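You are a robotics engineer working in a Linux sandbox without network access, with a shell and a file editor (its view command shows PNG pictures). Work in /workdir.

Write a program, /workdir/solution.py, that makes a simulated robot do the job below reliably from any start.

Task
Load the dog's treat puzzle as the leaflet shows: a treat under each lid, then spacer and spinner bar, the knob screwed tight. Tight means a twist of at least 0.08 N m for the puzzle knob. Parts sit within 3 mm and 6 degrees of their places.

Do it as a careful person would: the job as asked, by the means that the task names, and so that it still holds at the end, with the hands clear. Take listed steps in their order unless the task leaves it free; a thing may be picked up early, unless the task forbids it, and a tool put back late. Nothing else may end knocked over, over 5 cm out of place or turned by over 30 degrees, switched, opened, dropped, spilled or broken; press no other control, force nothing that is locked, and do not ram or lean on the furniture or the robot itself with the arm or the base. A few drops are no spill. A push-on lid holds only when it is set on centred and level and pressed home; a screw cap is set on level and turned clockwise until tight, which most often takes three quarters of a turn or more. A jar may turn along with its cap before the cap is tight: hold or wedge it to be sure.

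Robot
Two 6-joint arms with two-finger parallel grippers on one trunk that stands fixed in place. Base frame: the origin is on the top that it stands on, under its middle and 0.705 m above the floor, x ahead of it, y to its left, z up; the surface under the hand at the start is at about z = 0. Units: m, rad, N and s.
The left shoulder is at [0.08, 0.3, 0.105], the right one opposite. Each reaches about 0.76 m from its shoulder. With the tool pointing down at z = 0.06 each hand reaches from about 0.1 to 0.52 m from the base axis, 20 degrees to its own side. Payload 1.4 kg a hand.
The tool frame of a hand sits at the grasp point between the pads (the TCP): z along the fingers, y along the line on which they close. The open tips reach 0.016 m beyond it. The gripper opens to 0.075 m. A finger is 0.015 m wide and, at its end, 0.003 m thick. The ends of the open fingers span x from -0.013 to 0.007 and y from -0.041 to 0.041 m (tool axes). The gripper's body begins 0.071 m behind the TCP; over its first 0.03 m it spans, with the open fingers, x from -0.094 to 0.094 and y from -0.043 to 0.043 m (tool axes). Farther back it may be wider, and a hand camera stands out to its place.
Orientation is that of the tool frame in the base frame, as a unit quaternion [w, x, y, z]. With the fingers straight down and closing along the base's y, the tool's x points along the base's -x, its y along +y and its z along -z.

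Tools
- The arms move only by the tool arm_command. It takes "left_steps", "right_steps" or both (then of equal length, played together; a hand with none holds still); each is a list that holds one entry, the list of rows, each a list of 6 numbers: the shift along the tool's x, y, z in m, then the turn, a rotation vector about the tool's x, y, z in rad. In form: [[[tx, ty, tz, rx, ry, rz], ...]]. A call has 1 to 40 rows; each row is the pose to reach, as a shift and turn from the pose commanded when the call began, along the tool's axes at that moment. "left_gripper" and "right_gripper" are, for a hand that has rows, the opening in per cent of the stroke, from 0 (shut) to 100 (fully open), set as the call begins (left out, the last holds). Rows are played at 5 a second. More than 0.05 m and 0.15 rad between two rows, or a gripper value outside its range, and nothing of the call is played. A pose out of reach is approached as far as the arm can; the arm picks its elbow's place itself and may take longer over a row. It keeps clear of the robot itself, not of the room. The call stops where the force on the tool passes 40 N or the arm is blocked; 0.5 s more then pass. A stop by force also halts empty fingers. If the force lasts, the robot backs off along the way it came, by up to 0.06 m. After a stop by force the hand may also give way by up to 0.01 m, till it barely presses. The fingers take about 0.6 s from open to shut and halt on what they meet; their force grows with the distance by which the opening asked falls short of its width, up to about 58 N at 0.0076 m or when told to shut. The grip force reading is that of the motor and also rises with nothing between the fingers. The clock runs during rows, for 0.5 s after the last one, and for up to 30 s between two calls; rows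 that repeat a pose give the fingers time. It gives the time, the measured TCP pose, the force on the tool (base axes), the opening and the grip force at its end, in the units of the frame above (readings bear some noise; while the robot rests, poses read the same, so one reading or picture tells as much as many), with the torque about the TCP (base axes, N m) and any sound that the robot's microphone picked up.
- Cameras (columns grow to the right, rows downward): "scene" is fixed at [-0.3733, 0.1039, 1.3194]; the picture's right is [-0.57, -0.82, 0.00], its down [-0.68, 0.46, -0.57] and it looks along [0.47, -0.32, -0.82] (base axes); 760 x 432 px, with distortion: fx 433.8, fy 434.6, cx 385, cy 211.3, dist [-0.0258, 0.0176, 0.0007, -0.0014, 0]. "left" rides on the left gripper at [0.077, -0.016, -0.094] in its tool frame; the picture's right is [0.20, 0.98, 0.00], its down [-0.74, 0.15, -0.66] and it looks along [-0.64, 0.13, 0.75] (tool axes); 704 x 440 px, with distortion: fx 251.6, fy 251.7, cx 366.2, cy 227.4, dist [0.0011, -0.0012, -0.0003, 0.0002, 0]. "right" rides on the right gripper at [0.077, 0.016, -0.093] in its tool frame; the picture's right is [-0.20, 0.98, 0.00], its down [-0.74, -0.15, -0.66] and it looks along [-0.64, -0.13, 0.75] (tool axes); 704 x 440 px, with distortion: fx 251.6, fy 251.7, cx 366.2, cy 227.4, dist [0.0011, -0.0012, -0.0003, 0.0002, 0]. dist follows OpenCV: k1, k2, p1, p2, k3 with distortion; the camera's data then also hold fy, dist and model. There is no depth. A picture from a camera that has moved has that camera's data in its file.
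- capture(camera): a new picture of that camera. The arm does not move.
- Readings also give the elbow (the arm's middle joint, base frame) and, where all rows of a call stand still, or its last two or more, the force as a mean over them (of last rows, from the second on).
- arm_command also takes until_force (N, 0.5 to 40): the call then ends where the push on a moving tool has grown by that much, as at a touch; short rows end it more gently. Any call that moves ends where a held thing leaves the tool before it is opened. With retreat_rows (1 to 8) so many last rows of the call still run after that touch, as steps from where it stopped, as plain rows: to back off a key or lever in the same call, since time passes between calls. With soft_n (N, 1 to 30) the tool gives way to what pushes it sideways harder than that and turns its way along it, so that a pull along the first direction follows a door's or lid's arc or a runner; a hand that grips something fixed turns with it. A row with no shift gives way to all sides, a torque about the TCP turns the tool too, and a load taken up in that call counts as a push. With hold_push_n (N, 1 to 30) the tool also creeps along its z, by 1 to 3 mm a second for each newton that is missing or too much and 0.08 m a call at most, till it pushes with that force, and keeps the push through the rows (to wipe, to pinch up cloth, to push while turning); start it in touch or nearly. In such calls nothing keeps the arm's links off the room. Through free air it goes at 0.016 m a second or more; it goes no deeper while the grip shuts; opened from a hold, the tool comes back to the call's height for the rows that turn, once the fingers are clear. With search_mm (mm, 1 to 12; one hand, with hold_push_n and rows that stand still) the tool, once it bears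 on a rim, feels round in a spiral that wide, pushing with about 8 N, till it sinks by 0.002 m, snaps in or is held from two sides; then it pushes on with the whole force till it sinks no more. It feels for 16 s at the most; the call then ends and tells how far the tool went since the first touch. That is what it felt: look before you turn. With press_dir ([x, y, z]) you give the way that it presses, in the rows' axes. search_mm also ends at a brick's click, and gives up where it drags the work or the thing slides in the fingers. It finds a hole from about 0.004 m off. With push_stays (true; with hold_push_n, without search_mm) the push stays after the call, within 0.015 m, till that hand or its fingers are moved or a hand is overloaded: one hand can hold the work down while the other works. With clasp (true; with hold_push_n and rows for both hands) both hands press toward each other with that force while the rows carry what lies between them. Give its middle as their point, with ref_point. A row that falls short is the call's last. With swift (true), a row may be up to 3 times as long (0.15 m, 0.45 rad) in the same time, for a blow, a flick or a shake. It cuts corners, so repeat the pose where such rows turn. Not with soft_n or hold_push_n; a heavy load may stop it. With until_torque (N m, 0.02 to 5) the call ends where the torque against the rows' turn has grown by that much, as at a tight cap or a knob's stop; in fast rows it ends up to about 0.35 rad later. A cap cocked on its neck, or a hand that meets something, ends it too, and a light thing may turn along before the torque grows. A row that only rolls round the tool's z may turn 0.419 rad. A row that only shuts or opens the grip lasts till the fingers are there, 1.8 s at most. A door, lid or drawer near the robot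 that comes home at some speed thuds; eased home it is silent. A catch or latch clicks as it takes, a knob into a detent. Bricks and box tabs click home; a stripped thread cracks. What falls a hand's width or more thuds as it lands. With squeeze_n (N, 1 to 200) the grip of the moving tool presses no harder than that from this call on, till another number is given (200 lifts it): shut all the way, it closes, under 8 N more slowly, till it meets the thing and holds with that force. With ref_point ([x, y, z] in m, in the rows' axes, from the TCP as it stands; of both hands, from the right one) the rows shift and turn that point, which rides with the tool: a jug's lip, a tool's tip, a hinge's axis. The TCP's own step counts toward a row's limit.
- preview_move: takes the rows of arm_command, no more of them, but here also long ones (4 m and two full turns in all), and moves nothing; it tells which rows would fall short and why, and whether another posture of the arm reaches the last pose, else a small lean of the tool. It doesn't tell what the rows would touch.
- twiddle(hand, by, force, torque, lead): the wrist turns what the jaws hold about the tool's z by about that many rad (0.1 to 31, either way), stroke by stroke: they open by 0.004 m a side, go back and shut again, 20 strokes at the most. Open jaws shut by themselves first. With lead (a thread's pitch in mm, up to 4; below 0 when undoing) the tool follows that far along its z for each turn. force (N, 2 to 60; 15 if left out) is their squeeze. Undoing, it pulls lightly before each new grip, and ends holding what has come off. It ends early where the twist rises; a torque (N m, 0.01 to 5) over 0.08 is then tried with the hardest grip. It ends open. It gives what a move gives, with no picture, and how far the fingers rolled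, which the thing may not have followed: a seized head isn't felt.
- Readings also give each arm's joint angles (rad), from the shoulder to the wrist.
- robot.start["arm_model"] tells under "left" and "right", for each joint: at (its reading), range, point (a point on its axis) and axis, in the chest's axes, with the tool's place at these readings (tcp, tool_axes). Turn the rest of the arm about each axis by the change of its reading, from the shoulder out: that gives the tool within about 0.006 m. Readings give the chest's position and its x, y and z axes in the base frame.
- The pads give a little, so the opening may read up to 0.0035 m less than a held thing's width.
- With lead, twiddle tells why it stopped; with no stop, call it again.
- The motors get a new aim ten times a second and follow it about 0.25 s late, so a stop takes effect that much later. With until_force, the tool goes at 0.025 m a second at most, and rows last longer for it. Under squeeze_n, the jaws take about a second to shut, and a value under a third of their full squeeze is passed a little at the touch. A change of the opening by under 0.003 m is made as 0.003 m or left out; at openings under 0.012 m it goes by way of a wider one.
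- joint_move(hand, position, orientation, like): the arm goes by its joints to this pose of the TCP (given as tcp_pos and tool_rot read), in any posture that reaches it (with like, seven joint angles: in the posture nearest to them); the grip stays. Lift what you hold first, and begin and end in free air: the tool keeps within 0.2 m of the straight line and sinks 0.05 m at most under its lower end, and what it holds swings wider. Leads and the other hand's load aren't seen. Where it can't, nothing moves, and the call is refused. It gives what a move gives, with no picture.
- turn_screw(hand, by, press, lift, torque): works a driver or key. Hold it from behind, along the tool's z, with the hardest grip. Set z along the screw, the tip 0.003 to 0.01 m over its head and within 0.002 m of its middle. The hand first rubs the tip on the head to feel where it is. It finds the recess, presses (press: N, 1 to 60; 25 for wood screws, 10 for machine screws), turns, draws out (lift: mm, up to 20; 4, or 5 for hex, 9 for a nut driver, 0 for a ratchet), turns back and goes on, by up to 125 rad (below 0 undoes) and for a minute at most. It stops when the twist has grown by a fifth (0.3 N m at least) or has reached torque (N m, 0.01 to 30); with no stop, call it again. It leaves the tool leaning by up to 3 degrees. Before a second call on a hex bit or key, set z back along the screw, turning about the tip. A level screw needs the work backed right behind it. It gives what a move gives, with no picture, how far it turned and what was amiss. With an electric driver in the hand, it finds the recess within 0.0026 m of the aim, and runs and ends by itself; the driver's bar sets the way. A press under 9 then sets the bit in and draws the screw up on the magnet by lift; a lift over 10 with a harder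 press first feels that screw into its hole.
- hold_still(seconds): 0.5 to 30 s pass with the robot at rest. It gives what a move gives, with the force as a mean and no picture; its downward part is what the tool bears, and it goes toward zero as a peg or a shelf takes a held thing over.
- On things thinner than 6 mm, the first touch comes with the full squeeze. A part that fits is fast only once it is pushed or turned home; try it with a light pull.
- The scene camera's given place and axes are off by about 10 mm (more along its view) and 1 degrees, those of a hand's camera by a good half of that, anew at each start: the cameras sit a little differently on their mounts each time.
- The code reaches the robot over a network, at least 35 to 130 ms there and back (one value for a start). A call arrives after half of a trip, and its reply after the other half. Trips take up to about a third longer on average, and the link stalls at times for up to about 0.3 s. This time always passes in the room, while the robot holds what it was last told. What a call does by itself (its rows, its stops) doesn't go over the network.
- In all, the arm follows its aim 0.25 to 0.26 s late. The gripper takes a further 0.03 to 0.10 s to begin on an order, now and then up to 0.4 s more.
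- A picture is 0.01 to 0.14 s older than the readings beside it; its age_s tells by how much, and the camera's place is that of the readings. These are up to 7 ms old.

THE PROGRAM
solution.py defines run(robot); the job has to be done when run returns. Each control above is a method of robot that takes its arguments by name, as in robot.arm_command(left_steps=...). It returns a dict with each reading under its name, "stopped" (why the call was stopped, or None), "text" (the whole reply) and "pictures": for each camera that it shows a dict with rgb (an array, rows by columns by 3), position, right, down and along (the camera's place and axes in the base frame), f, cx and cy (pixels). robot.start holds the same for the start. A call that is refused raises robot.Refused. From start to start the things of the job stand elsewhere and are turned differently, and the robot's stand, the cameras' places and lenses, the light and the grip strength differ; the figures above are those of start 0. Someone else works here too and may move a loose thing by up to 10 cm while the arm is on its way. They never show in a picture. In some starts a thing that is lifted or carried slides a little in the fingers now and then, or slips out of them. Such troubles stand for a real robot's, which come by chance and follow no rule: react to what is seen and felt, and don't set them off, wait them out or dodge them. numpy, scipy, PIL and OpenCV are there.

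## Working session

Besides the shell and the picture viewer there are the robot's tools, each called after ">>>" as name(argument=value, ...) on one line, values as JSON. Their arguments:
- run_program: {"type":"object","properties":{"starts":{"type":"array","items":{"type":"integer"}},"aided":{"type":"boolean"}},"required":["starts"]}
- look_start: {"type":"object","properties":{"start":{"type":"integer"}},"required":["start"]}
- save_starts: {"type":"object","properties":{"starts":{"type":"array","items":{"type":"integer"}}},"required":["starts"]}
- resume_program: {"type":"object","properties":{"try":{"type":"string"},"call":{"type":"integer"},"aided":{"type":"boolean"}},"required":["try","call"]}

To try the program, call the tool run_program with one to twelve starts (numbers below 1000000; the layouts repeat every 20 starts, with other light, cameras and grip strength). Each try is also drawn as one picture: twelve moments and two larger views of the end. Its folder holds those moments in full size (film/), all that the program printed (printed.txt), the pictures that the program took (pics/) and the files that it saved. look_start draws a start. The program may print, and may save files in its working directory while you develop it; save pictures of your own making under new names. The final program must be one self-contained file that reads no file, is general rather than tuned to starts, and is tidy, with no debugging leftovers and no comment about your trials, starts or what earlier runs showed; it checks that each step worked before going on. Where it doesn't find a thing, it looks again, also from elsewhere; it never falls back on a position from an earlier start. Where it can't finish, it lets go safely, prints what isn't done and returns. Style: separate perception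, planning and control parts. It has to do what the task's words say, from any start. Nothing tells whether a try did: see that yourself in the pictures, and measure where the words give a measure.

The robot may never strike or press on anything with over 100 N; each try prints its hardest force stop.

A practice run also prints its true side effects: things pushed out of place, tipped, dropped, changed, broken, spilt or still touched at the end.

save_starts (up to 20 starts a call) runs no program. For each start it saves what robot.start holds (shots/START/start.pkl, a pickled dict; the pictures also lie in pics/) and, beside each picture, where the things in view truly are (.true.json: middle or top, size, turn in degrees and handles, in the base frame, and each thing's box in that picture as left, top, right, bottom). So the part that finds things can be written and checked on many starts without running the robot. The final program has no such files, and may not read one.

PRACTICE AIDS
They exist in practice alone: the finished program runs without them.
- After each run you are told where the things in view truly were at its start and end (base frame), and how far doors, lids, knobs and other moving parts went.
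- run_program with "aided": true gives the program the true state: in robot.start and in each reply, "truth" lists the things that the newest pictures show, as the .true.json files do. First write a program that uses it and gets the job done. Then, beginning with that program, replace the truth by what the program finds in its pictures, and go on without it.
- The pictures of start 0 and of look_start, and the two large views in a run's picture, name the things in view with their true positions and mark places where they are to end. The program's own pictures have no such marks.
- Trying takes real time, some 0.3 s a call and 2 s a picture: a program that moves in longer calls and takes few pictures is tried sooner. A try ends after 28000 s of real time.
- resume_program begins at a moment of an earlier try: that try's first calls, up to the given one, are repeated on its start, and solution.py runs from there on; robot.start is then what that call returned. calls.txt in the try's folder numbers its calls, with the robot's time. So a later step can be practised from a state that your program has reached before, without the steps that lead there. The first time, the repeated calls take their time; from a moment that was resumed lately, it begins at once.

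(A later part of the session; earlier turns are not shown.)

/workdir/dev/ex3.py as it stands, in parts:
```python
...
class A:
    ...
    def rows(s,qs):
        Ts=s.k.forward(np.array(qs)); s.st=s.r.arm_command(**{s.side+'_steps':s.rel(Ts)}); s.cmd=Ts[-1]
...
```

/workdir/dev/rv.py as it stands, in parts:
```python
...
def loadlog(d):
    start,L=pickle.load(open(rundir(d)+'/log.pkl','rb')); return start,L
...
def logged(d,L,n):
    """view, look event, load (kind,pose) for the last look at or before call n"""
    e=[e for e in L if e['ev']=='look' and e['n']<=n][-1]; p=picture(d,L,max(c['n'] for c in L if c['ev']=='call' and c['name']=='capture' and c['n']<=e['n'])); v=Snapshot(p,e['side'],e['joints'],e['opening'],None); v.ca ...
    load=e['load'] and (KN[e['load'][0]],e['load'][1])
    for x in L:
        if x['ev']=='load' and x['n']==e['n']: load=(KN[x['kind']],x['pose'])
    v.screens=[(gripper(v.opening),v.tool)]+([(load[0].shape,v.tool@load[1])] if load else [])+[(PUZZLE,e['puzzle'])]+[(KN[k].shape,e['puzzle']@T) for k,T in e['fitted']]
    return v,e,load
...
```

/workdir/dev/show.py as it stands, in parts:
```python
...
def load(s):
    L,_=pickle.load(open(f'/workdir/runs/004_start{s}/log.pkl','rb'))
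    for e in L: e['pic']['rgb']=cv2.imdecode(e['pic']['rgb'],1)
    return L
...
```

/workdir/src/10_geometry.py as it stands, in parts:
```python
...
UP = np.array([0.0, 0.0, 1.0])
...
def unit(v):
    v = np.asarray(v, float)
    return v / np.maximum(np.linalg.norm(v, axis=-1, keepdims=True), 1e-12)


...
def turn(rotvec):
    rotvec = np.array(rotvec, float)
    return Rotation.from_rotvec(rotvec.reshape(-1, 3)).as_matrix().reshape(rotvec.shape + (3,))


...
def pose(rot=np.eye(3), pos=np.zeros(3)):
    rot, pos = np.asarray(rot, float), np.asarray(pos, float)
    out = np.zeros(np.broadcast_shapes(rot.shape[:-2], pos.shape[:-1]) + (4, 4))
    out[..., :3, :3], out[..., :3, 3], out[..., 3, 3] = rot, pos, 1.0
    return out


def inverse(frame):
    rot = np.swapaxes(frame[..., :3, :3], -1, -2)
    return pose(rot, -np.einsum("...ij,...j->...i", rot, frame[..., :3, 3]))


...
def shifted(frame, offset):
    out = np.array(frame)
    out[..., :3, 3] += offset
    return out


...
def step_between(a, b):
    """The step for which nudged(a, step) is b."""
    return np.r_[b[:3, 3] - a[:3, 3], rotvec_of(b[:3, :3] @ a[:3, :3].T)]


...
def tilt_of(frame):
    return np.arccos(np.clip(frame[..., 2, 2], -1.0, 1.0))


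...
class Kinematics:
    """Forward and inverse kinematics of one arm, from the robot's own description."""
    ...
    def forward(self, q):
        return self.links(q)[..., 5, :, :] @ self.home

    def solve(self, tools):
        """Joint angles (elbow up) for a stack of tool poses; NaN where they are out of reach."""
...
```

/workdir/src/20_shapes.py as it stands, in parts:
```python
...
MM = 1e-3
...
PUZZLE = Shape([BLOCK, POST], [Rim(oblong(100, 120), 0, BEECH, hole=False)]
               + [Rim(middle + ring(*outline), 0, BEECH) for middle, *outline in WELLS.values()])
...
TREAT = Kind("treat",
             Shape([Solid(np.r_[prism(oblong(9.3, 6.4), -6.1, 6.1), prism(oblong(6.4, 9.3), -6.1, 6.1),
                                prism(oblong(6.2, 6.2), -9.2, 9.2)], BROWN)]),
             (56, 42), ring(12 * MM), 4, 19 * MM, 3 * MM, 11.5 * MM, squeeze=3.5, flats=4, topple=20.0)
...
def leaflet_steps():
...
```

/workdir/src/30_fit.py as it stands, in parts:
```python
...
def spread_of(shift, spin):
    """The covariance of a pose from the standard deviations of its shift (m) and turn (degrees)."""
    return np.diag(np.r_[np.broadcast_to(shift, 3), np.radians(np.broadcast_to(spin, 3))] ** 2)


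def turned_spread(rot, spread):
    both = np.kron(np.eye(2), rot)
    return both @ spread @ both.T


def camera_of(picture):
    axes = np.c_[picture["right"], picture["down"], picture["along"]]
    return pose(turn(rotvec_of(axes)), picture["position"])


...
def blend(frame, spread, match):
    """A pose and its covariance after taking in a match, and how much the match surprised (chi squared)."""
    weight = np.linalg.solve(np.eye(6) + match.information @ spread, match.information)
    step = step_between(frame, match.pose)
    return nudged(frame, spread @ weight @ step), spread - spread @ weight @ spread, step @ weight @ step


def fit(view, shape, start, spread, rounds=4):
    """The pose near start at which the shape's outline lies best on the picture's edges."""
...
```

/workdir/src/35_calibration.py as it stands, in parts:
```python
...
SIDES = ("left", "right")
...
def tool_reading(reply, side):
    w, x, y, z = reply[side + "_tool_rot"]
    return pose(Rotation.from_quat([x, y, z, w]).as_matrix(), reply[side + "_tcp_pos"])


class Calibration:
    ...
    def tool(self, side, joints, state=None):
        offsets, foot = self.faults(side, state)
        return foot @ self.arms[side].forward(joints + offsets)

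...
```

```bash
cd /workdir/dev && cat > an10.py <<'E'
from rv import *
def chain(d):
    st,L=loadlog(d); arms={s:Kinematics(st,s) for s in SIDES}; cmd={}; q={s:arms[s].solve(tool_reading(st,s)) for s in SIDES}; out=[]; load={s:None for s in SIDES}; seats={s:inverse(tool_reading(st,s))@camera_of(st['pictures'][s]) for s in SIDES}
    for i,e in enumerate(L):
        if e['ev']=='look': load[e['side']]=e['load'] and e['load'][0]
        if e['ev']!='call': continue
        a,r=e['args'],e['reply']
        if e['name']=='joint_move':
            s=a['hand']; w,x,y,z=a['orientation']; cmd[s]=pose(Rotation.from_quat([x,y,z,w]).as_matrix(),a['position']); q[s]=arms[s].solve(tool_reading(r,s))
        if e['name']=='arm_command':
            s='left' if 'left_steps' in a else 'right'; rows=np.array(a[s+'_steps'][0]); q1=arms[s].solve(tool_reading(r,s))
            if cmd.get(s) is not None:
                T=cmd[s]@pose(turn(rows[:,3:]),rows[:,:3]); C=arms[s].solve(np.r_[[cmd[s]],T]); cmd[s]=T[-1]
                out.append(dict(n=e['n'],side=s,C=C,q0=q[s],q1=q1,load=load[s],stopped=r['stopped'],F=np.array(r[s+'_wrist_force']),q2=None,t=r['time']))
            if r['stopped']: cmd[s]=None
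            q[s]=q1
        if e['name']=='capture':
            s=a['camera']; q[s]=arms[s].solve(camera_of(r['pictures'][s])@inverse(seats[s]))
            if out and out[-1]['side']==s: out[-1]['q2']=q[s]
    return out
if __name__=='__main__':
    out=chain(sys.argv[1])
    np.set_printoptions(precision=1,floatmode='fixed',formatter={'float':lambda x:'%6.1f'%x})
    for o in out:
        if int(sys.argv[2])<=o['n']<=int(sys.argv[3]):
            print(o['n'],len(o['C']),'peak-q0',(o['C'][-2]-o['q0'])*1e3,'moved',(o['q1']-o['q0'])*1e3,'peak-q1',(o['C'][-2]-o['q1'])*1e3,'end-q1',(o['C'][-1]-o['q1'])*1e3)
E
python an10.py 6:0 209 262
```

```text
209 4 peak-q0 [   0.0  -18.4   20.9  -17.7    2.3    3.6] moved [   0.3   -6.3   12.4   -8.5    0.1    1.6] peak-q1 [  -0.3  -12.1    8.6   -9.2    2.2    2.0] end-q1 [  -0.3    1.4    0.7    1.8    2.2    2.0]
210 3 peak-q0 [  -0.3    1.4    0.7    1.8    2.2    2.0] moved [  -1.3   -0.1   -0.8    0.0   -1.6    1.8] peak-q1 [   1.1    1.5    1.5    1.8    3.8    0.1] end-q1 [   1.1    1.5    1.5    1.8    3.8    0.1]
211 7 peak-q0 [   9.5 -114.1  -13.3  118.9    2.3    3.3] moved [   3.3  -91.6   -2.8  112.2    1.4   -1.3] peak-q1 [   6.1  -22.5  -10.4    6.6    1.0    4.7] end-q1 [   1.1   -9.0   -2.7   -3.4    1.0    4.7]
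213 22 peak-q0 [-732.4 -1193.8 1352.1 -185.1 -108.7 -218.6] moved [-735.1 -1183.0 1344.0 -172.3 -103.0 -220.0] peak-q1 [   2.7  -10.8    8.1  -12.8   -5.7    1.4] end-q1 [   2.7    4.4   -1.0   -3.8    1.2    1.4]
215 5 peak-q0 [  -0.3   28.8   41.6  -56.5    9.6    4.4] moved [  -4.4   19.3   35.9  -45.1    1.5    1.0] peak-q1 [   4.1    9.5    5.7  -11.4    8.1    3.4] end-q1 [   4.1   -2.5   -3.8   -1.7    2.2    3.4]
216 4 peak-q0 [  -0.3  -16.4  -15.0   -1.8    9.2    3.4] moved [  -0.9   -6.7   -0.8   -0.4    3.2    2.7] peak-q1 [   0.6   -9.7  -14.2   -1.4    6.0    0.7] end-q1 [   0.6    1.1   -5.7   -1.4   -0.4    0.7]
217 4 peak-q0 [  -0.3    1.4  -16.7   -1.4   -0.8    0.7] moved [  -1.0   -0.3   -5.3   -0.8   -2.0   -0.7] peak-q1 [   0.7    1.7  -11.5   -0.6    1.1    1.4] end-q1 [   0.7    1.7   -1.7   -0.6    1.1    1.4]
219 4 peak-q0 [   0.7    1.7   13.0  -12.8  -10.6    0.7] moved [  -1.4   -3.2    2.3   -0.3   -2.3   -0.9] peak-q1 [   2.1    4.9   10.7  -12.5   -8.2    1.6] end-q1 [   2.1    4.9    1.2   -2.7   -2.2    1.6]
220 4 peak-q0 [   0.7   15.5   12.9  -13.4   -9.9    0.7] moved [   1.2   11.8    1.1   -0.8    1.5    0.9] peak-q1 [  -0.5    3.7   11.8  -12.7  -11.4   -0.2] end-q1 [  -0.5   -6.9    1.2   -2.4   -4.5   -0.2]
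221 4 peak-q0 [   0.7  -19.3   13.3   -2.6  -13.9    0.7] moved [   0.8   -8.1    3.3    0.2   -3.7   -0.6] peak-q1 [  -0.1  -11.3   10.0   -2.8  -10.1    1.3] end-q1 [  -0.1   -2.4   -1.3   -2.8   -2.0    1.3]
223 4 peak-q0 [  -7.6   -2.9  -14.7  -14.7  -12.6   -1.8] moved [  -6.6   -3.5   -1.0   -1.9   -8.4   -4.1] peak-q1 [  -1.0    0.5  -13.7  -12.8   -4.2    2.3] end-q1 [   3.3    0.5   -2.6   -2.3    4.0    2.3]
225 6 peak-q0 [  14.4   16.7   59.2  -68.8   13.1    2.6] moved [   7.3    3.0   21.5  -21.2    2.8    2.0] peak-q1 [   7.1   13.8   37.7  -47.6   10.3    0.6] end-q1 [   3.7    4.5   26.0  -37.0    3.8    0.6]
227 4 peak-q0 [   1.4  -14.9  -28.8   27.5    0.1    0.6] moved [   0.2   -2.4  -14.9   23.9   -2.9   -1.8] peak-q1 [   1.2  -12.5  -13.9    3.7    3.0    2.5] end-q1 [   1.2   -3.3   -2.2   -7.0    3.0    2.5]
229 4 peak-q0 [ -10.5  -16.6  -15.3  -21.0    0.7   -2.7] moved [  -6.9   -7.7   -1.3   -9.7    2.7   -1.4] peak-q1 [  -3.7   -8.9  -14.0  -11.3   -2.0   -1.3] end-q1 [  -0.3    0.3   -2.3   -0.7   -2.0   -1.3]
231 6 peak-q0 [   1.3   16.8   60.2  -67.7   -9.9   -0.8] moved [   0.3    0.1   23.8  -22.1   -2.4    0.3] peak-q1 [   1.1   16.7   36.3  -45.6   -7.6   -1.1] end-q1 [   1.1    8.0   24.4  -35.3   -1.1   -1.1]
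233 4 peak-q0 [   1.0  -13.7  -30.2   27.6    0.1    0.6] moved [   5.1   -3.4  -15.4   22.5    2.4    1.5] peak-q1 [  -4.2  -10.3  -14.8    5.1   -2.3   -0.9] end-q1 [  -4.2   -1.6   -2.9   -5.1   -2.3   -0.9]
235 4 peak-q0 [ -10.1   -0.2  -18.3   -1.7  -11.4  -14.4] moved [  -6.9   -3.0   -4.6   -1.8   -7.7  -10.1] peak-q1 [  -3.2    2.8  -13.7    0.1   -3.7   -4.4] end-q1 [   0.7    2.8   -1.8    0.1    2.8    3.0]
237 4 peak-q0 [   9.8   -1.1   15.5   -1.5   11.3   13.6] moved [   4.1   -0.4   12.7   -1.6    4.3    5.4] peak-q1 [   5.6   -0.7    2.8    0.0    6.9    8.2] end-q1 [   1.7   -0.7   -9.2    0.0    1.3    1.6]
238 4 peak-q0 [   6.2   -1.1  -22.9   -1.5    1.4    1.6] moved [  -0.9    0.3  -12.9    0.4   -1.3   -0.5] peak-q1 [   7.1   -1.4  -10.0   -1.9    2.8    2.1] end-q1 [   2.9   -1.4    0.2   -1.9    2.8    2.1]
239 4 peak-q0 [   8.2   -1.1   12.1   -1.5    1.4    1.6] moved [   2.5    0.7    2.6    0.6    0.3    0.2] peak-q1 [   5.8   -1.8    9.5   -2.1    1.1    1.4] end-q1 [   1.0   -1.8    0.4   -2.1    1.1    1.4]
241 6 peak-q0 [   1.7   17.6   55.4  -66.8    9.1    2.8] moved [  -1.0    4.5   15.6  -18.3   -2.3   -1.2] peak-q1 [   2.7   13.1   39.8  -48.5   11.4    4.0] end-q1 [   2.7    4.3   29.9  -38.3    5.6    4.0]
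243 4 peak-q0 [   1.6  -13.8  -27.3   27.6    1.0    1.5] moved [  -0.1   -2.0  -11.3   22.7   -2.2   -0.4] peak-q1 [   1.6  -11.8  -16.1    4.9    3.2    1.8] end-q1 [   1.6   -3.0   -6.2   -5.4    3.2    1.8]
245 4 peak-q0 [ -12.3  -13.1  -16.3  -15.3   -0.2  -11.7] moved [ -11.8   -3.7   -8.7   -1.0   -3.9  -10.5] peak-q1 [  -0.5   -9.4   -7.6  -14.3    3.7   -1.2] end-q1 [   4.1   -0.6    2.3   -4.1    3.7    5.5]
246 4 peak-q0 [  14.6   -0.5   14.0  -15.8    2.0   13.9] moved [   8.1   -1.5    5.2   -5.0   -0.9    5.9] peak-q1 [   6.4    1.0    8.8  -10.7    2.9    8.0] end-q1 [   2.7    1.0   -0.0    0.2    2.9    2.6]
247 4 peak-q0 [   2.8   11.4    0.1   12.9   10.4    2.5] moved [  -1.3    3.7   -0.9    8.1    0.8   -1.0] peak-q1 [   4.1    7.7    1.0    4.8    9.6    3.5] end-q1 [   4.1   -1.0    1.0   -5.4    3.8    3.5]
249 4 peak-q0 [ -10.2  -13.5   -0.3  -15.9   11.5    3.4] moved [  -6.7   -4.6    1.4   -2.7    1.8   -2.0] peak-q1 [  -3.5   -9.0   -1.7  -13.2    9.7    5.3] end-q1 [   0.4   -0.3   -1.7   -4.1    3.0    5.3]
250 4 peak-q0 [  -4.6   -0.1   -0.4  -14.1    3.4    3.6] moved [  -1.8    3.7   -0.9   -0.7   -1.0   -1.7] peak-q1 [  -2.8   -3.8    0.6  -13.4    4.4    5.3] end-q1 [   1.7   -3.8    0.6   -3.9    4.4    5.3]
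252 6 peak-q0 [  12.4   16.2   55.1  -67.5   -9.9    0.0] moved [   5.6   -4.5   18.4  -25.5   -1.0   -0.5] peak-q1 [   6.8   20.7   36.6  -42.0   -8.8    0.6] end-q1 [   2.3   12.2   27.7  -32.3   -1.8    0.6]
254 4 peak-q0 [   1.9  -13.2  -24.4   25.1    2.2    2.7] moved [  -0.2   -5.8   -3.7   17.8   -0.6    1.1] peak-q1 [   2.1   -7.4  -20.7    7.3    2.8    1.6] end-q1 [   2.1    1.1  -11.8   -2.4    2.8    1.6]
256 4 peak-q0 [ -14.1   14.5  -23.0   14.6  -18.1  -15.6] moved [  -9.8    8.8  -12.1    8.3   -8.4   -9.5] peak-q1 [  -4.3    5.7  -10.8    6.2   -9.6   -6.1] end-q1 [   0.2   -2.8   -2.0   -3.5   -2.6   -0.7]
257 4 peak-q0 [  -5.2  -13.1  -11.9   -3.5  -12.5   -1.7] moved [  -2.0   -0.9   -2.4    1.2   -4.6   -0.8] peak-q1 [  -3.2  -12.3   -9.5   -4.7   -8.0   -0.9] end-q1 [   1.7   -4.3   -0.1   -4.7    0.4   -0.9]
259 6 peak-q0 [   1.6   14.1   56.2  -68.3  -14.4  -14.0] moved [   1.3   -3.6   21.4  -21.0   -7.1   -6.1] peak-q1 [   0.3   17.6   34.8  -47.3   -7.3   -7.9] end-q1 [   0.3    8.7   25.6  -37.6    1.2   -1.4]
261 4 peak-q0 [   1.5  -15.1  -24.7   23.9    0.7    1.7] moved [  -2.4   -4.7   -9.4   16.5   -3.4   -3.1] peak-q1 [   3.9  -10.4  -15.3    7.4    4.0    4.8] end-q1 [   3.9   -1.6   -6.1   -2.2    4.0    4.8]
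262 6 peak-q0 [ -18.1  -54.3 -119.4  160.2  -12.3  -15.2] moved [ -10.2  -48.9 -100.5  146.0   -0.9   -3.8] peak-q1 [  -7.9   -5.4  -19.0   14.2  -11.4  -11.3] end-q1 [  -3.1    3.5   -9.7    4.5   -2.9   -4.9]
```

```bash
cd /workdir/dev && cat > an11.py <<'E'
from rv import *
np.set_printoptions(formatter={'float':lambda x:'%6.2f'%x})
for d in ['6:0','6:3']:
    st,L=loadlog(d); arms={s:Kinematics(st,s) for s in SIDES}; seats={s:inverse(tool_reading(st,s))@camera_of(st['pictures'][s]) for s in SIDES}
    D=[];S=[];I=[];P=[];last=None
    for e in L:
        if e['ev']!='call': continue
        r=e['reply']
        if e['name']=='capture':
            if last and e['args']['camera']=='right':
                q=arms['right'].solve(camera_of(r['pictures']['right'])@inverse(seats['right'])); P.append(np.r_[q-last[0],q-last[1]])
            continue
        q=arms['right'].solve(tool_reading(r,'right')); j=np.array(r['right_joint angles'])[Kinematics.JOINTS]
        D.append(q-j)
        if last and 'left_steps' in e['args']: I.append(np.r_[q-last[0],j-last[1]])
        if last and 'right_steps' in e['args'] and not np.any(e['args']['right_steps']): S.append(np.r_[q-last[0],j-last[1]])
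        last=(q,j)
    for nm,X in [('ik-joint',D),('idle',I),('stay',S),('pic',P)]: X=np.array(X)*1e3; print(nm,len(X),'mean',X.mean(0),'\n        sd',X.std(0))
print(L[30]['reply'].keys() if 'reply' in L[30] else '')
E
python an11.py
```

```text
ik-joint 315 mean [  0.83   0.42  -0.84   0.56   0.40   0.85] 
        sd [  0.91   1.03   1.26   1.13   1.11   1.36]
idle 110 mean [  0.02   0.08  -0.11  -0.00  -0.01  -0.01   0.03   0.04  -0.08   0.02  -0.01   0.02] 
        sd [  0.68   0.40   0.32   0.34   0.68   0.70   0.48   0.27   0.47   0.43   0.39   0.43]
stay 22 mean [ -0.05  -0.55   0.44  -0.24  -0.99   0.26   0.14   0.05   0.00   0.23  -0.77   0.32] 
        sd [  1.73   1.09   1.26   2.56   2.58   1.96   1.49   0.88   0.85   2.19   2.37   1.87]
pic 111 mean [  0.11   1.07  -1.10   1.14   0.44   0.86   0.68   1.43  -1.92   1.78   0.46   1.28] 
        sd [  1.04   1.43   2.19   1.60   1.18   1.07   1.28   1.67   2.59   1.70   0.97   0.96]
ik-joint 256 mean [ -0.12   0.10   0.20  -0.36  -0.00  -0.01] 
        sd [  0.83   1.13   1.47   1.26   0.99   1.01]
idle 40 mean [ -0.04   0.03  -0.05  -0.02  -0.06  -0.05  -0.03   0.10  -0.12   0.00   0.05   0.00] 
        sd [  0.79   0.60   0.45   0.43   0.86   0.46   0.72   0.62   0.64   0.00   0.71   0.45]
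stay 27 mean [ -0.28  -0.01  -0.68   0.61  -0.16  -0.03  -0.48  -0.33  -0.26  -0.11  -0.07   0.19] 
        sd [  1.51   1.69   3.62   3.86   1.91   1.33   1.45   1.36   2.17   3.08   2.04   1.31]
pic 110 mean [  0.51  -0.01   0.40   0.47  -0.41  -0.35   0.44   0.07   0.69   0.00  -0.53  -0.26] 
        sd [  1.30   1.31   1.92   1.33   1.07   1.31   1.41   1.12   1.51   1.03   0.96   1.19]
dict_keys(['stopped', 'text', 'taken', 'truth', 'pictures'])
```

```bash
cd /workdir/dev && cat > an11.py <<'E'
from rv import *
np.set_printoptions(formatter={'float':lambda x:'%6.2f'%x})
st,L=loadlog('6:0'); arms={s:Kinematics(st,s) for s in SIDES}; seats={s:inverse(tool_reading(st,s))@camera_of(st['pictures'][s]) for s in SIDES}
last=None
for e in L:
    if e['ev']!='call' or not 209<=e['n']<=245: continue
    r=e['reply']
    if e['name']=='capture':
        T=camera_of(r['pictures']['right'])@inverse(seats['right']); print(e['n'],'   pic-reading',step_between(last[0],T)*1e3,'pic-FK',step_between(last[1],T)*1e3,r['pictures']['right'].get('age_s'),r['taken']); continue
    T=tool_reading(r,'right'); F=arms['right'].forward(np.array(r['right_joint angles'])[Kinematics.JOINTS])
    print(e['n'],'reading-FK',step_between(F,T)*1e3,r['time']); last=(T,F)
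print(r['text'])
E
python an11.py
```

```text
209 reading-FK [ -0.01   0.59   0.33   1.01  -0.77   0.15] 344.5
210 reading-FK [  0.02   0.25   0.49   0.03  -0.19  -1.10] 346.4
211 reading-FK [ -0.03   0.56  -0.10  -0.69   0.15   0.70] 348.2
212    pic-reading [ -0.18   0.20   0.35  -0.34   1.03  -0.36] pic-FK [ -0.21   0.76   0.25  -1.03   1.19   0.34] 0.084 
213 reading-FK [ -0.16  -0.19   0.10   0.87  -0.70   0.46] 353.5
214    pic-reading [ -0.17   0.10  -0.25  -3.31   1.81  -1.23] pic-FK [ -0.33  -0.10  -0.14  -2.44   1.12  -0.77] 0.069 
215 reading-FK [ -0.17   0.39   0.19   1.29   1.33   0.68] 355.0
216 reading-FK [ -0.31   0.07  -0.24  -1.48   1.62  -0.23] 356.2
217 reading-FK [ -0.53   0.08  -0.26   0.35   0.73   0.32] 357.4
218    pic-reading [  0.33   0.20  -0.06  -2.02   0.65  -0.50] pic-FK [ -0.21   0.28  -0.32  -1.67   1.38  -0.18] 0.079 
219 reading-FK [  0.03  -0.06   0.28   1.00  -1.16  -1.68] 358.7
220 reading-FK [ -0.26   0.38   0.09  -0.65   0.66   0.15] 359.9
221 reading-FK [ -0.37   0.29  -0.19  -0.26   2.15   1.17] 361.0
222    pic-reading [  0.08  -0.17  -0.01  -0.12   0.45  -1.73] pic-FK [ -0.29   0.12  -0.20  -0.38   2.60  -0.56] 0.079 
223 reading-FK [ -0.08   0.14  -0.30  -0.83   0.87   0.58] 362.4
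224    pic-reading [  0.19  -0.03   0.00  -1.03   0.28  -0.71] pic-FK [  0.11   0.11  -0.30  -1.87   1.15  -0.14] 0.067 
225 reading-FK [ -0.46   0.19  -0.15  -0.97   1.74   0.72] 364.1
226    pic-reading [  0.13   0.05  -0.13  -0.10   1.24  -0.30] pic-FK [ -0.33   0.24  -0.28  -1.07   2.98   0.42] 0.077 
227 reading-FK [  0.47   0.41   0.37   0.77  -2.29   1.71] 365.4
228    pic-reading [  0.05   0.05   0.04  -1.24   0.72  -0.44] pic-FK [  0.52   0.46   0.41  -0.47  -1.57   1.27] 0.066 
229 reading-FK [ -0.04   0.39  -0.26  -0.39  -0.02   0.99] 366.7
230    pic-reading [  0.07   0.18   0.26  -0.74   2.24  -0.78] pic-FK [  0.03   0.57  -0.00  -1.13   2.21   0.20] 0.078 
231 reading-FK [  0.18   0.49   0.19  -1.63  -0.44   1.67] 368.4
232    pic-reading [  0.01   0.06  -0.15   1.19   0.55  -0.55] pic-FK [  0.19   0.55   0.04  -0.45   0.10   1.12] 0.081 
233 reading-FK [ -0.18   0.23   0.05  -0.37   0.94  -1.30] 369.8
234    pic-reading [  0.40  -0.15  -0.13  -0.61   1.29  -0.37] pic-FK [  0.22   0.08  -0.08  -0.98   2.22  -1.67] 0.08 
235 reading-FK [  0.21   0.01   0.29   0.71  -2.16   0.89] 371.1
236    pic-reading [ -0.13   0.20   0.15  -1.44   1.25  -0.34] pic-FK [  0.08   0.21   0.44  -0.73  -0.91   0.55] 0.078 
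237 reading-FK [  0.04  -0.02  -0.29  -0.47   0.79   0.85] 372.4
238 reading-FK [ -0.10   0.14  -0.02  -0.06  -0.19   0.31] 373.6
239 reading-FK [  0.04   0.38   0.27   1.52   0.24   0.35] 374.7
240    pic-reading [  0.21   0.12  -0.00  -1.41  -0.24  -0.90] pic-FK [  0.26   0.50   0.27   0.12   0.00  -0.55] 0.068 
241 reading-FK [ -0.16   0.03  -0.18  -1.43   1.07   1.38] 376.5
242    pic-reading [  0.19   0.01  -0.07  -1.18   0.36  -1.06] pic-FK [  0.03   0.04  -0.26  -2.61   1.43   0.33] 0.091 
243 reading-FK [ -0.13   0.22  -0.18   0.66   3.03   0.44] 377.8
244    pic-reading [  0.19   0.05  -0.29  -2.05  -0.18  -0.18] pic-FK [  0.06   0.27  -0.47  -1.39   2.85   0.26] 0.069 
245 reading-FK [  0.50   0.03   0.51   1.13  -1.08  -0.36] 379.1
time: 379.1
left_tcp_pos: [0.2237, 0.3697, 0.1671]
left_tool_rot: [0.097, -0.221, 0.97, 0.024]
left_wrist_force: [-0.5, -0.4, -0.8]
left_wrist_torque: [0.0, 0.01, 0.04]
left_gripper_width: 0.075
left_finger_force: 0.0
left_joint angles: [-0.403, -0.356, 0.0, 1.932, 1.365, 1.583, 0.044]
left_elbow: [-0.006, 0.2719, 0.352]
right_tcp_pos: [0.2686, -0.2202, 0.0747]
right_tool_rot: [0.223, -0.243, 0.942, 0.066]
right_wrist_force: [-1.1, -0.9, -1.1]
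right_wrist_torque: [0.05, -0.02, 0.0]
right_gripper_width: 0.017
right_finger_force: 21.1
right_joint angles: [0.326, -0.449, 0.0, 2.395, 0.737, 1.475, -0.157]
right_elbow: [-0.0289, -0.33, 0.343]
right joints allow a turn about the tool's z of: [2.443, -2.094]
chest position: [0.0001, -0.0001, 0.1049]
chest axes: [[1.0, 0.0, 0.0], [0.0, 1.0, 0.0], [0.0, 0.0, 1.0]]
```

```bash
cd /workdir/runs && sed -n '/TASK square lid/,/TASK spacer/p' 006_start0/printed.txt | grep -v "^ *$" | cut -c1-150 | head -60
```

```text
181 295s == TASK square lid
181 295s   look_at [322.5 244.0 26.3] 0.18
184 301s   plan ('left', 3.3, 'lean', '[30.0]', '') [318.5 246.2 26.2] ev 0.69 err [1.5 2.2 -0.8] yaw [0.2] tilt 0/0
186 304s   plan ('left', 2.9, 'lean', '[30.0]', '') [319.3 244.3 26.5] ev 0.67 err [2.3 0.3 -0.5] yaw [0.7] tilt 0/0
191 312s   grip w 17.0 f 21.2
193 313s   load True loc False hand [-0.8 -0.4 14.0] puz [-16.0 415.9 34.4] tilt [1.2] w 17.0 err [0.2 0.7 2.4] yaw [-0.2] tilt 1/0
195 319s SETBACK the puzzle is not where it was
197 322s   set_down [320.0 160.0 26.9] [1.1]
199 327s   load True loc False hand [-1.2 -0.3 14.9] puz [-11.6 329.2 12.2] tilt [1.3] w 17.0 err [1.1 0.9 1.2] yaw [0.4] tilt 1/0
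203 331s   plan ('right', 1.9, 'lean', '[24.0]', '') [322.1 158.1 26.5] ev 0.60 err [1.1 0.1 -0.5] yaw [0.5] tilt 0/0
206 340s   plan ('right', 1.6, 'lean', '[24.0]', '') [322.5 157.1 26.5] ev 0.72 err [1.5 -0.9 -0.5] yaw [-0.4] tilt 0/0
210 346s   grip w 17.0 f 21.4
212 348s   load True loc False hand [2.7 -0.2 13.3] puz [-10.0 301.3 31.6] tilt [1.1] w 17.0 err [3.6 -2.0 1.5] yaw [-0.1] tilt 1/1
214 354s   load True loc 4 hand [3.3 -0.1 12.7] puz [-51.7 -62.0 31.1] tilt [0.2] w 17.0 err [1.5 -2.3 -0.9] yaw [0.1] tilt 0/1
218 357s   load True loc 3 hand [3.4 0.0 12.5] puz [-48.8 -62.4 22.4] tilt [0.3] w 17.0 err [1.4 -2.6 -0.6] yaw [0.7] tilt 0/1
222 361s   load True loc 3 hand [3.5 0.1 12.3] puz [-50.7 -62.3 20.2] tilt [0.3] w 17.0 err [0.6 -2.5 -0.9] yaw [0.8] tilt 0/0
224 362s   load True loc 2 hand [3.6 0.1 12.2] puz [-49.8 -61.8 21.4] tilt [0.3] w 17.0 err [0.6 -3.0 -0.6] yaw [0.9] tilt 0/1
225 364s   lowered to 7.6 of 0.0 F [1.2, -2.0, 8.2]
226 364s   load True loc 1 hand [3.5 0.1 12.2] puz [-50.5 -62.0 15.9] tilt [0.4] w 17.0 err [0.9 -2.2 -0.2] yaw [0.8] tilt 0/1
228 365s   load True loc 2 hand [3.6 0.2 12.2] puz [-52.5 -62.1 19.0] tilt [0.8] w 17.0 err [1.0 -2.2 -0.0] yaw [0.9] tilt 1/0
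230 367s   load True loc 2 hand [3.6 0.1 12.2] puz [-49.0 -62.0 21.9] tilt [0.2] w 17.0 err [1.5 -2.1 -0.2] yaw [0.8] tilt 0/1
231 368s   lowered to 7.8 of 0.0 F [-0.5, 0.0, 7.2]
232 368s   load True loc 1 hand [3.5 0.1 12.1] puz [-50.1 -61.9 16.3] tilt [0.0] w 17.0 err [1.4 -3.0 -0.8] yaw [0.7] tilt 0/1
234 370s   load True loc 1 hand [3.6 0.2 12.1] puz [-51.2 -62.2 19.7] tilt [0.3] w 17.0 err [1.3 -2.2 -0.4] yaw [0.6] tilt 0/1
236 371s   load True loc 1 hand [3.6 0.1 12.1] puz [-49.0 -61.4 22.1] tilt [0.2] w 17.0 err [1.6 -2.4 0.0] yaw [0.2] tilt 0/1
240 375s   load True loc 1 hand [3.7 0.0 12.0] puz [-49.7 -61.6 21.5] tilt [0.1] w 17.0 err [0.9 -2.6 -0.6] yaw [1.0] tilt 0/1
241 376s   lowered to 8.6 of 0.0 F [2.6, 0.2, 9.2]
242 376s   load True loc 1 hand [3.6 0.0 12.0] puz [-49.4 -61.2 17.1] tilt [0.1] w 17.0 err [1.1 -2.2 0.0] yaw [1.0] tilt 0/1
244 378s   load True loc 2 hand [3.6 0.1 12.0] puz [-52.2 -62.1 19.0] tilt [0.6] w 17.0 err [1.4 -2.1 -0.1] yaw [0.8] tilt 1/1
248 381s   load True loc 3 hand [3.7 0.1 12.0] puz [-50.9 -61.2 20.4] tilt [0.3] w 17.0 err [0.7 -2.3 -0.7] yaw [1.2] tilt 0/1
251 384s   load True loc 2 hand [3.7 0.2 12.0] puz [-49.5 -62.7 20.7] tilt [0.1] w 17.0 err [1.1 -2.7 -0.3] yaw [0.6] tilt 0/1
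252 386s   lowered to 9.1 of 0.0 F [-2.0, -1.3, 7.9]
253 386s   load True loc 3 hand [3.6 0.0 11.9] puz [-47.9 -61.7 18.0] tilt [0.6] w 17.0 err [0.7 -2.7 -0.1] yaw [0.6] tilt 1/2
255 387s   load True loc 2 hand [3.6 0.1 11.9] puz [-51.3 -62.9 18.4] tilt [0.3] w 17.0 err [1.3 -2.9 -0.6] yaw [0.4] tilt 0/1
258 390s   load True loc 1 hand [3.7 0.1 11.9] puz [-49.5 -62.4 20.8] tilt [0.1] w 17.0 err [1.2 -2.4 -0.3] yaw [0.4] tilt 0/1
259 391s   lowered to 7.9 of 0.0 F [2.4, -2.4, 9.1]
260 391s   load True loc 1 hand [3.6 0.1 11.9] puz [-50.2 -61.8 16.6] tilt [0.1] w 17.0 err [1.4 -2.8 -0.5] yaw [0.7] tilt 0/1
261 393s SETBACK the square lid does not go in
263 395s   set_down [360.0 -480.0 26.7] [0.7]
265 399s   load True loc False hand [3.4 -0.0 12.0] puz [32.9 -312.5 15.3] tilt [0.6] w 17.0 err [1.1 -3.6 2.1] yaw [-0.3] tilt 1/0
269 404s   plan ('right', 0.4, 'lean', '[0.0]', '') [361.1 -479.9 26.5] ev 0.69 err [2.1 -3.9 -0.5] yaw [0.1] tilt 0/0
271 407s   plan ('right', 0.1, 'lean', '[0.0]', '') [360.3 -479.7 26.4] ev 0.79 err [1.3 -3.7 -0.6] yaw [0.1] tilt 0/0
274 412s   grip w 17.0 f 21.4
276 414s   load True loc False hand [-0.4 -0.1 13.4] puz [41.5 -317.4 38.4] tilt [0.4] w 17.0 err [1.7 -3.6 -0.8] yaw [0.2] tilt 0/0
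278 418s   load True loc 3 hand [0.1 0.1 13.1] puz [-50.7 -62.0 29.7] tilt [0.3] w 17.0 err [1.9 -2.0 -1.3] yaw [-0.5] tilt 0/0
282 422s   load True loc 4 hand [0.4 0.2 13.0] puz [-50.3 -61.8 21.9] tilt [0.4] w 17.0 err [1.2 -1.8 -2.2] yaw [0.1] tilt 0/0
283 424s   lowered to 1.2 of 0.0 F [0.0, -0.2, 0.0]
284 425s   lowered to 0.9 of -2.5 F [0.9, 1.1, 2.4]
285 425s   load True loc 3 hand [0.2 0.2 12.5] puz [-49.9 -62.1 9.6] tilt [0.2] w 17.0 err [1.6 -2.2 -1.5] yaw [-0.4] tilt 0/0
288 428s   measured square lid sup 0.80 share 1.00 [1.3 0.0 -1.5] [-0.5 0.8 -0.0] err [2.8 -2.1 -4.1] yaw [-0.2] tilt 1/0 puzzle [319.4 -162.3 35.9] [
288 428s == TASK round lid
288 428s   plan ('left', 0.9, 'lean', '[12.0]', '') [400.8 129.7 26.2] ev 0.63 err [3.8 -0.3 -0.8] yaw - tilt 0/0
291 434s   plan ('left', 0.6, 'lean', '[12.0]', '') [399.7 129.4 25.9] ev 0.68 err [2.7 -0.6 -1.1] yaw - tilt 0/0
295 441s   grip w 17.0 f 21.5
297 443s   load True loc 5 hand [1.6 0.3 14.9] puz [72.0 296.7 35.5] tilt [0.3] w 17.0 err [2.0 -0.7 -2.4] yaw - tilt 0/0
299 447s   load True loc 13 hand [1.9 0.2 16.5] puz [-48.6 62.0 31.3] tilt [4.0] w 17.0 err [1.7 -1.9 -3.6] yaw - tilt 4/0
301 448s   load True loc 10 hand [1.9 0.2 16.6] puz [-49.3 61.5 20.6] tilt [0.1] w 17.0 err [2.0 -1.3 -3.3] yaw - tilt 0/4
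302 450s   lowered to -0.7 of 0.0 F [-5.4, 10.8, -3.1]
303 452s   lowered to -0.5 of -2.5 F [0.6, -1.5, 1.6]
304 452s   load True loc 5 hand [1.5 0.4 15.4] puz [-49.4 60.8 9.3] tilt [3.5] w 17.0 err [1.9 -1.9 -2.6] yaw - tilt 4/3
```

```bash
cd /workdir/runs && for s in 0 1 3 5 7 10 13 14; do echo -n "S$s: "; awk '/TASK/{printf "\n  %s %s:",$5,$6} /lowered to/{ if ($7!="-2.5") printf " %s/%s",$5,$7}' 006_start$s/printed.txt | grep -v treat | tr '\n' ' '; echo; done
```

```text
S0:    hexagonal lid: 2.9/0.0   triangular lid: 1.5/0.0   square lid: 7.6/0.0 7.8/0.0 8.6/0.0 9.1/0.0 7.9/0.0 1.2/0.0   round lid: -0.7/0.0   spacer : 52.8/52.0   spinner bar:   knob : 
S1:    hexagonal lid: 3.7/0.0   triangular lid: 2.2/0.0   square lid: 0.3/0.0   round lid: 1.6/0.0   spacer : 57.9/52.0 60.0/52.0 51.2/52.0   spinner bar: 20.4/16.0   knob : 
S3:    hexagonal lid: 2.5/0.0   triangular lid: 2.5/0.0   square lid: 0.3/0.0   round lid: 0.0/0.0   spacer : 51.3/52.0   spinner bar: 16.4/16.0   knob : 
S5:    hexagonal lid: 8.5/0.0 9.4/0.0 9.4/0.0 9.4/0.0 9.6/0.0 4.2/0.0   triangular lid: 1.2/0.0   square lid: 2.5/0.0   round lid: 0.3/0.0   spacer : 52.1/52.0   spinner bar: 
S7:    hexagonal lid: -0.0/0.0   triangular lid: 1.3/0.0   square lid: 5.6/0.0 2.9/0.0   round lid: 0.9/0.0   spacer :   spinner bar: 16.7/16.0   knob : 
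S10:    hexagonal lid: 3.5/0.0   triangular lid: 2.4/0.0   square lid: 2.6/0.0   round lid: 1.0/0.0   spacer : 51.9/52.0   spinner bar: 19.1/16.0   knob : 
S13:    hexagonal lid: 9.7/0.0 8.3/0.0 8.7/0.0 9.8/0.0 9.5/0.0 3.1/0.0   triangular lid: 1.9/0.0   square lid: 1.5/0.0   round lid: 0.5/0.0   spacer : 54.2/52.0   spinner bar: 15.3/16.0   knob : 
S14:    hexagonal lid: 0.2/0.0   triangular lid: 2.0/0.0   square lid: 0.2/0.0   round lid: 0.8/0.0   spacer : 52.9/52.0   spinner bar: 20.4/16.0   knob : 
```

```bash
cd /workdir/dev && cat > an12.py <<'E'
from crops import *
import re
np.set_printoptions(formatter={'float':lambda x:'%5.1f'%x})
PL={t.kind.name:t for t in leaflet_steps()}
for d in sorted(glob.glob('/workdir/runs/006_start*')):
    st,L=loadlog(d); txt=open(d+'/printed.txt').read()
    for m in re.finditer(r'(\d+) +\d+s   lowered to (\S+) of (\S+) F.*\n *(\d+) +\d+s   load',txt):
        v,e,load=logged(d,L,int(m.group(4))); k,T=load
        if k is TREAT: continue
        P=shifted(e['puzzle'],0*UP); sp=spread_of(1*MM,.3); mp=fit(v,PUZZLE,P,sp); P=blend(P,sp,mp)[0]
        S=turned_spread(v.tool[:3,:3],spread_of([2*MM,.5*MM,2*MM],[2,3,2])); ml=fit(v,k.shape,v.tool@T,S); F,C,_=blend(v.tool@T,S,ml)
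        X=step_between(PL[k.name].place,inverse(P)@F); los=inverse(P)[:3,:3]@unit(F[:3,3]-v.eye)
        print(d[-3:],e['n'],k.name[:6],m.group(2).rjust(5),'new',X[:3]*1e3,'sd',np.sqrt(np.diag(C)[:3])*1e3,'tilt %.1f'%np.degrees(tilt_of(F)),'hand',(inverse(v.tool)@F)[:3,3]*1e3,'los',los,'sup %.2f %.2f'%(mp.support,ml.support))
E
python an12.py
```

```text
rt0 155 hexago   2.4 new [  1.0   0.6   1.3] sd [  0.3   0.1   0.5] tilt 1.6 hand [ -0.6   0.0  14.4] los [  0.5   0.1  -0.8] sup 0.75 0.82
rt0 178 triang   1.3 new [ -0.0   0.6   0.8] sd [  0.5   0.1   0.4] tilt 0.1 hand [  1.1  -0.1  12.8] los [  0.8   0.1  -0.6] sup 0.67 0.75
rt0 226 square   7.6 new [  0.7   0.5   6.2] sd [  0.4   0.2   0.3] tilt 0.8 hand [  2.3  -0.1  13.0] los [  0.8   0.3  -0.5] sup 0.76 0.80
rt0 232 square   7.8 new [  1.0   0.6   6.6] sd [  0.4   0.2   0.3] tilt 1.2 hand [  2.4  -0.0  12.8] los [  0.8   0.3  -0.5] sup 0.75 0.80
rt0 242 square   8.6 new [  1.4   1.2   7.6] sd [  0.4   0.2   0.3] tilt 1.5 hand [  2.7  -0.0  12.4] los [  0.8   0.3  -0.5] sup 0.73 0.80
rt0 253 square   9.1 new [  3.0   0.7   8.5] sd [  0.4   0.2   0.3] tilt 1.8 hand [  2.6  -0.1  12.5] los [  0.8   0.3  -0.5] sup 0.74 0.78
rt0 260 square   7.9 new [  0.8   0.7   7.0] sd [  0.4   0.2   0.3] tilt 1.4 hand [  2.6  -0.0  12.5] los [  0.8   0.3  -0.5] sup 0.76 0.80
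rt0 285 square   0.9 new [  0.5   0.0   0.8] sd [  0.5   0.3   0.7] tilt 0.3 hand [ -0.3   0.1  11.8] los [  0.5   0.2  -0.8] sup 0.79 0.63
rt0 304 round   -0.5 new [  0.8  -1.3   0.9] sd [  0.3   0.4   0.5] tilt 3.7 hand [  1.2   0.4  14.5] los [  0.4  -0.6  -0.7] sup 0.63 0.72
rt0 324 spacer   1.2 new [ -0.4  -0.6   1.1] sd [  0.5   0.2   0.9] tilt 1.3 hand [ -1.7   0.2  10.2] los [  0.5   0.2  -0.8] sup 0.76 0.30
rt1 232 hexago   1.1 new [ -0.4   0.1   1.0] sd [  0.2   0.2   0.7] tilt 0.9 hand [ -3.5   0.5  13.7] los [ -0.3  -0.2  -0.9] sup 0.77 0.81
rt1 261 triang   1.4 new [ -0.6   0.7   1.6] sd [  0.4   0.2   0.6] tilt 0.6 hand [ -1.4   0.6  12.7] los [  0.6   0.1  -0.8] sup 0.68 0.78
rt1 326 square   0.2 new [  0.7  -0.0   0.6] sd [  0.4   0.3   0.7] tilt 1.7 hand [  0.9   1.0  13.1] los [ -0.4  -0.3  -0.9] sup 0.71 0.63
rt1 361 round    1.6 new [  1.0  -0.6   2.8] sd [  0.4   0.4   0.6] tilt 0.6 hand [  1.6   0.3  16.4] los [  0.4  -0.4  -0.8] sup 0.77 0.79
rt1 427 spacer  57.9 new [ -0.5   0.9  59.2] sd [  0.4   0.2   0.4] tilt 2.0 hand [ -2.3  -0.7  11.8] los [  0.6   0.3  -0.7] sup 0.74 0.43
rt1 437 spacer  60.0 new [ -2.3   0.7  60.3] sd [  0.4   0.2   0.5] tilt 2.9 hand [ -2.8  -0.8  12.3] los [  0.6   0.3  -0.7] sup 0.75 0.38
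rt1 455 spacer  -0.2 new [ -0.5  -0.3   0.5] sd [  0.7   0.3   0.9] tilt 0.3 hand [ -2.4  -0.8  11.6] los [  0.6   0.3  -0.7] sup 0.76 0.32
rt1 538 spinne  -1.9 new [  0.8   0.0  -2.2] sd [  0.1   0.1   0.6] tilt 2.6 hand [  0.5   1.4  17.8] los [  0.1  -0.7  -0.7] sup 0.76 0.75
t10 158 hexago   3.1 new [ -0.2  -0.2   1.9] sd [  0.5   0.2   0.8] tilt 0.3 hand [ -0.2  -0.6  11.7] los [  0.6   0.0  -0.8] sup 0.71 0.74
t10 183 triang   2.3 new [ -0.4   0.5   1.6] sd [  0.4   0.2   0.5] tilt 1.3 hand [  0.0  -0.5  12.6] los [  0.6   0.2  -0.8] sup 0.61 0.76
t10 218 square   2.3 new [ -0.2   0.3   1.3] sd [  0.4   0.1   0.6] tilt 0.5 hand [ -1.5  -0.7  13.1] los [  0.5   0.2  -0.8] sup 0.78 0.83
t10 247 round    0.6 new [  0.4   0.1   0.4] sd [  0.4   0.1   0.5] tilt 0.8 hand [  0.4   0.5  13.3] los [  0.5  -0.0  -0.8] sup 0.67 0.70
t10 268 spacer   2.3 new [ -1.1  -0.8   2.0] sd [  0.6   0.3   1.2] tilt 0.6 hand [ -0.5  -0.6   8.4] los [  0.5   0.3  -0.8] sup 0.76 0.35
t10 308 spinne  18.2 new [ -0.9   1.5  19.8] sd [  0.1   0.3   0.2] tilt 2.1 hand [  0.5   1.5  16.1] los [  0.1  -0.9  -0.5] sup 0.69 0.61
t13 175 hexago   9.7 new [  2.5  -1.4   8.5] sd [  0.5   0.3   0.3] tilt 0.4 hand [  1.5   0.2  16.6] los [  0.8  -0.3  -0.5] sup 0.63 0.81
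t13 185 hexago   8.3 new [  1.3  -0.9   7.4] sd [  0.5   0.3   0.3] tilt 0.1 hand [  1.5   0.2  16.5] los [  0.8  -0.3  -0.5] sup 0.67 0.83
t13 195 hexago   8.7 new [  1.7  -1.2   7.9] sd [  0.5   0.2   0.3] tilt 0.2 hand [  1.5   0.2  16.5] los [  0.8  -0.3  -0.5] sup 0.66 0.81
t13 210 hexago   9.8 new [  2.6  -1.2   8.4] sd [  0.5   0.2   0.3] tilt 0.5 hand [  1.5   0.2  16.5] los [  0.8  -0.3  -0.5] sup 0.63 0.81
t13 224 hexago   9.5 new [  2.0  -1.4   8.3] sd [  0.5   0.2   0.3] tilt 0.3 hand [  1.5   0.2  16.4] los [  0.8  -0.3  -0.5] sup 0.65 0.81
t13 276 hexago   2.5 new [  0.1  -0.0   1.2] sd [  0.5   0.2   0.7] tilt 0.8 hand [ -2.9   0.2  12.5] los [  0.6  -0.2  -0.8] sup 0.75 0.78
t13 298 triang   1.3 new [ -0.2   0.6   1.1] sd [  0.4   0.2   0.6] tilt 0.2 hand [ -1.3   0.0  15.0] los [  0.6   0.1  -0.8] sup 0.73 0.76
t13 332 square   1.1 new [  0.4  -0.8  -0.2] sd [  0.2   0.4   0.6] tilt 0.7 hand [ -1.2   0.3  13.3] los [  0.3  -0.5  -0.8] sup 0.74 0.65
t13 367 round    0.1 new [  0.1   0.2  -0.0] sd [  0.4   0.3   0.6] tilt 0.5 hand [  0.2   0.2  13.4] los [  0.5  -0.3  -0.8] sup 0.77 0.71
t13 403 spacer  -0.7 new [  2.0   2.8  -0.1] sd [  0.8   0.8   0.8] tilt 1.4 hand [  3.0  -0.6   9.8] los [  0.6   0.6  -0.6] sup 0.75 0.30
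t13 462 spinne  -4.5 new [  1.0  -4.2  -4.8] sd [  0.1   0.1   0.6] tilt 0.8 hand [ -3.0   1.6  14.9] los [  0.1  -0.6  -0.8] sup 0.80 0.67
t14 142 hexago  -0.1 new [ -0.3   0.8  -0.8] sd [  0.1   0.3   0.6] tilt 0.6 hand [ -2.6   0.6  13.3] los [  0.1   0.4  -0.9] sup 0.68 0.77
t14 168 triang   1.8 new [  0.0   0.5   2.0] sd [  0.4   0.2   0.7] tilt 2.7 hand [ -1.9   0.1  12.8] los [  0.5   0.2  -0.8] sup 0.64 0.55
t14 201 square  -0.1 new [  0.9   0.7   0.7] sd [  0.4   0.4   0.7] tilt 0.7 hand [ -0.8   0.9  12.6] los [  0.4   0.4  -0.8] sup 0.63 0.47
t14 227 round    0.2 new [  1.1  -1.4   0.2] sd [  0.2   0.3   0.6] tilt 2.2 hand [  1.2   0.7  15.3] los [  0.4  -0.4  -0.8] sup 0.73 0.72
t14 261 spacer   1.4 new [ -1.0  -0.6   1.5] sd [  0.7   0.5   1.1] tilt 1.3 hand [ -1.1  -0.1  10.9] los [  0.5   0.4  -0.7] sup 0.76 0.24
t14 317 spinne  18.9 new [ -1.1   1.9  20.7] sd [  0.1   0.3   0.3] tilt 2.2 hand [ -0.5   1.2  15.1] los [  0.1  -0.8  -0.6] sup 0.67 0.52
rt3 177 hexago   2.2 new [ -0.1   0.6   1.1] sd [  0.6   0.2   0.8] tilt 0.3 hand [ -1.1  -0.3  12.0] los [  0.6  -0.1  -0.8] sup 0.74 0.75
rt3 197 triang   1.9 new [ -0.1  -0.5   2.7] sd [  0.4   0.1   0.5] tilt 1.5 hand [ -1.7  -0.2  11.6] los [  0.6  -0.1  -0.8] sup 0.68 0.75
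rt3 220 square   0.1 new [  0.2   0.2  -0.1] sd [  0.6   0.3   0.7] tilt 0.4 hand [  1.4  -0.5  12.9] los [  0.6  -0.2  -0.7] sup 0.73 0.66
rt3 256 round   -0.5 new [  0.4   0.4  -0.2] sd [  0.7   0.2   0.5] tilt 0.2 hand [  3.3  -0.4  12.7] los [  0.8   0.1  -0.6] sup 0.72 0.68
rt3 277 spacer   2.8 new [ -4.3   0.6   2.7] sd [  0.5   0.1   0.5] tilt 3.3 hand [  0.7   0.1   8.2] los [  0.7  -0.1  -0.7] sup 0.70 0.31
rt3 328 spinne  -1.7 new [  0.2   1.3  -2.6] sd [  0.1   0.1   0.4] tilt 0.8 hand [ -0.3  -0.9  14.4] los [  0.1   0.6  -0.8] sup 0.77 0.61
rt5 141 hexago   8.5 new [  3.7   0.4   8.2] sd [  0.7   0.1   0.2] tilt 2.5 hand [  2.3  -0.2  12.5] los [  1.0   0.1  -0.3] sup 0.67 0.81
rt5 145 hexago   9.4 new [  4.1   0.5   8.3] sd [  0.7   0.1   0.2] tilt 2.2 hand [  2.2  -0.2  12.6] los [  1.0   0.1  -0.3] sup 0.66 0.81
rt5 165 hexago   9.4 new [  3.9   0.4   8.2] sd [  0.6   0.1   0.2] tilt 2.2 hand [  2.4  -0.1  12.3] los [  1.0   0.1  -0.3] sup 0.67 0.80
rt5 171 hexago   9.4 new [  4.1   0.4   8.3] sd [  0.7   0.2   0.2] tilt 2.4 hand [  2.4  -0.2  12.3] los [  1.0   0.1  -0.3] sup 0.66 0.80
rt5 185 hexago   9.6 new [  4.3   0.5   8.4] sd [  0.6   0.1   0.2] tilt 2.0 hand [  2.5  -0.2  12.3] los [  1.0   0.2  -0.3] sup 0.66 0.82
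rt5 212 hexago   2.5 new [  0.0   0.3   1.3] sd [  0.5   0.2   0.7] tilt 0.5 hand [ -1.4   0.0  12.2] los [  0.6   0.0  -0.8] sup 0.73 0.75
rt5 233 triang   0.8 new [ -0.4   0.3   1.4] sd [  0.4   0.2   0.6] tilt 1.3 hand [ -1.9  -0.1  11.2] los [  0.6   0.2  -0.8] sup 0.69 0.75
rt5 269 square   2.1 new [  0.4   0.0   0.8] sd [  0.6   0.3   0.7] tilt 0.2 hand [ -0.7   0.1  13.6] los [  0.6  -0.3  -0.8] sup 0.72 0.68
rt5 293 round   -0.5 new [  1.1   0.4  -0.1] sd [  0.6   0.3   0.6] tilt 1.5 hand [  2.7  -0.3  12.4] los [  0.7   0.3  -0.7] sup 0.71 0.66
rt5 318 spacer   1.7 new [ -0.9  -0.1   1.5] sd [  0.6   0.1   0.7] tilt 0.8 hand [ -2.2   0.2   9.0] los [  0.7   0.1  -0.8] sup 0.74 0.35
rt7 169 hexago   0.7 new [  0.3  -0.0  -0.3] sd [  0.1   0.3   0.7] tilt 0.9 hand [ -3.7   0.2  14.3] los [  0.1   0.3  -0.9] sup 0.68 0.80
rt7 213 triang   1.1 new [ -0.5   0.8   0.9] sd [  0.1   0.7   0.9] tilt 1.5 hand [ -2.2   0.1  12.3] los [  0.1  -0.6  -0.8] sup 0.73 0.65
rt7 253 square   5.6 new [ -0.1  -0.4   5.9] sd [  0.4   0.1   0.7] tilt 1.1 hand [ -3.3   0.1  13.1] los [ -0.5  -0.1  -0.9] sup 0.72 0.71
rt7 307 square  -0.4 new [ -0.6   0.3   0.2] sd [  0.5   0.2   0.7] tilt 0.7 hand [ -3.3   0.1  13.1] los [ -0.5  -0.1  -0.9] sup 0.68 0.61
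rt7 347 round    0.2 new [ -0.2  -0.5   0.3] sd [  0.3   0.4   0.6] tilt 0.4 hand [  0.1   0.3  13.8] los [  0.4  -0.4  -0.8] sup 0.85 0.60
rt7 510 spinne  -1.6 new [  0.2  -1.4  -2.0] sd [  0.2   1.7   0.6] tilt 0.2 hand [ -0.8   1.1  16.2] los [  0.1  -0.7  -0.7] sup 0.71 0.66
```

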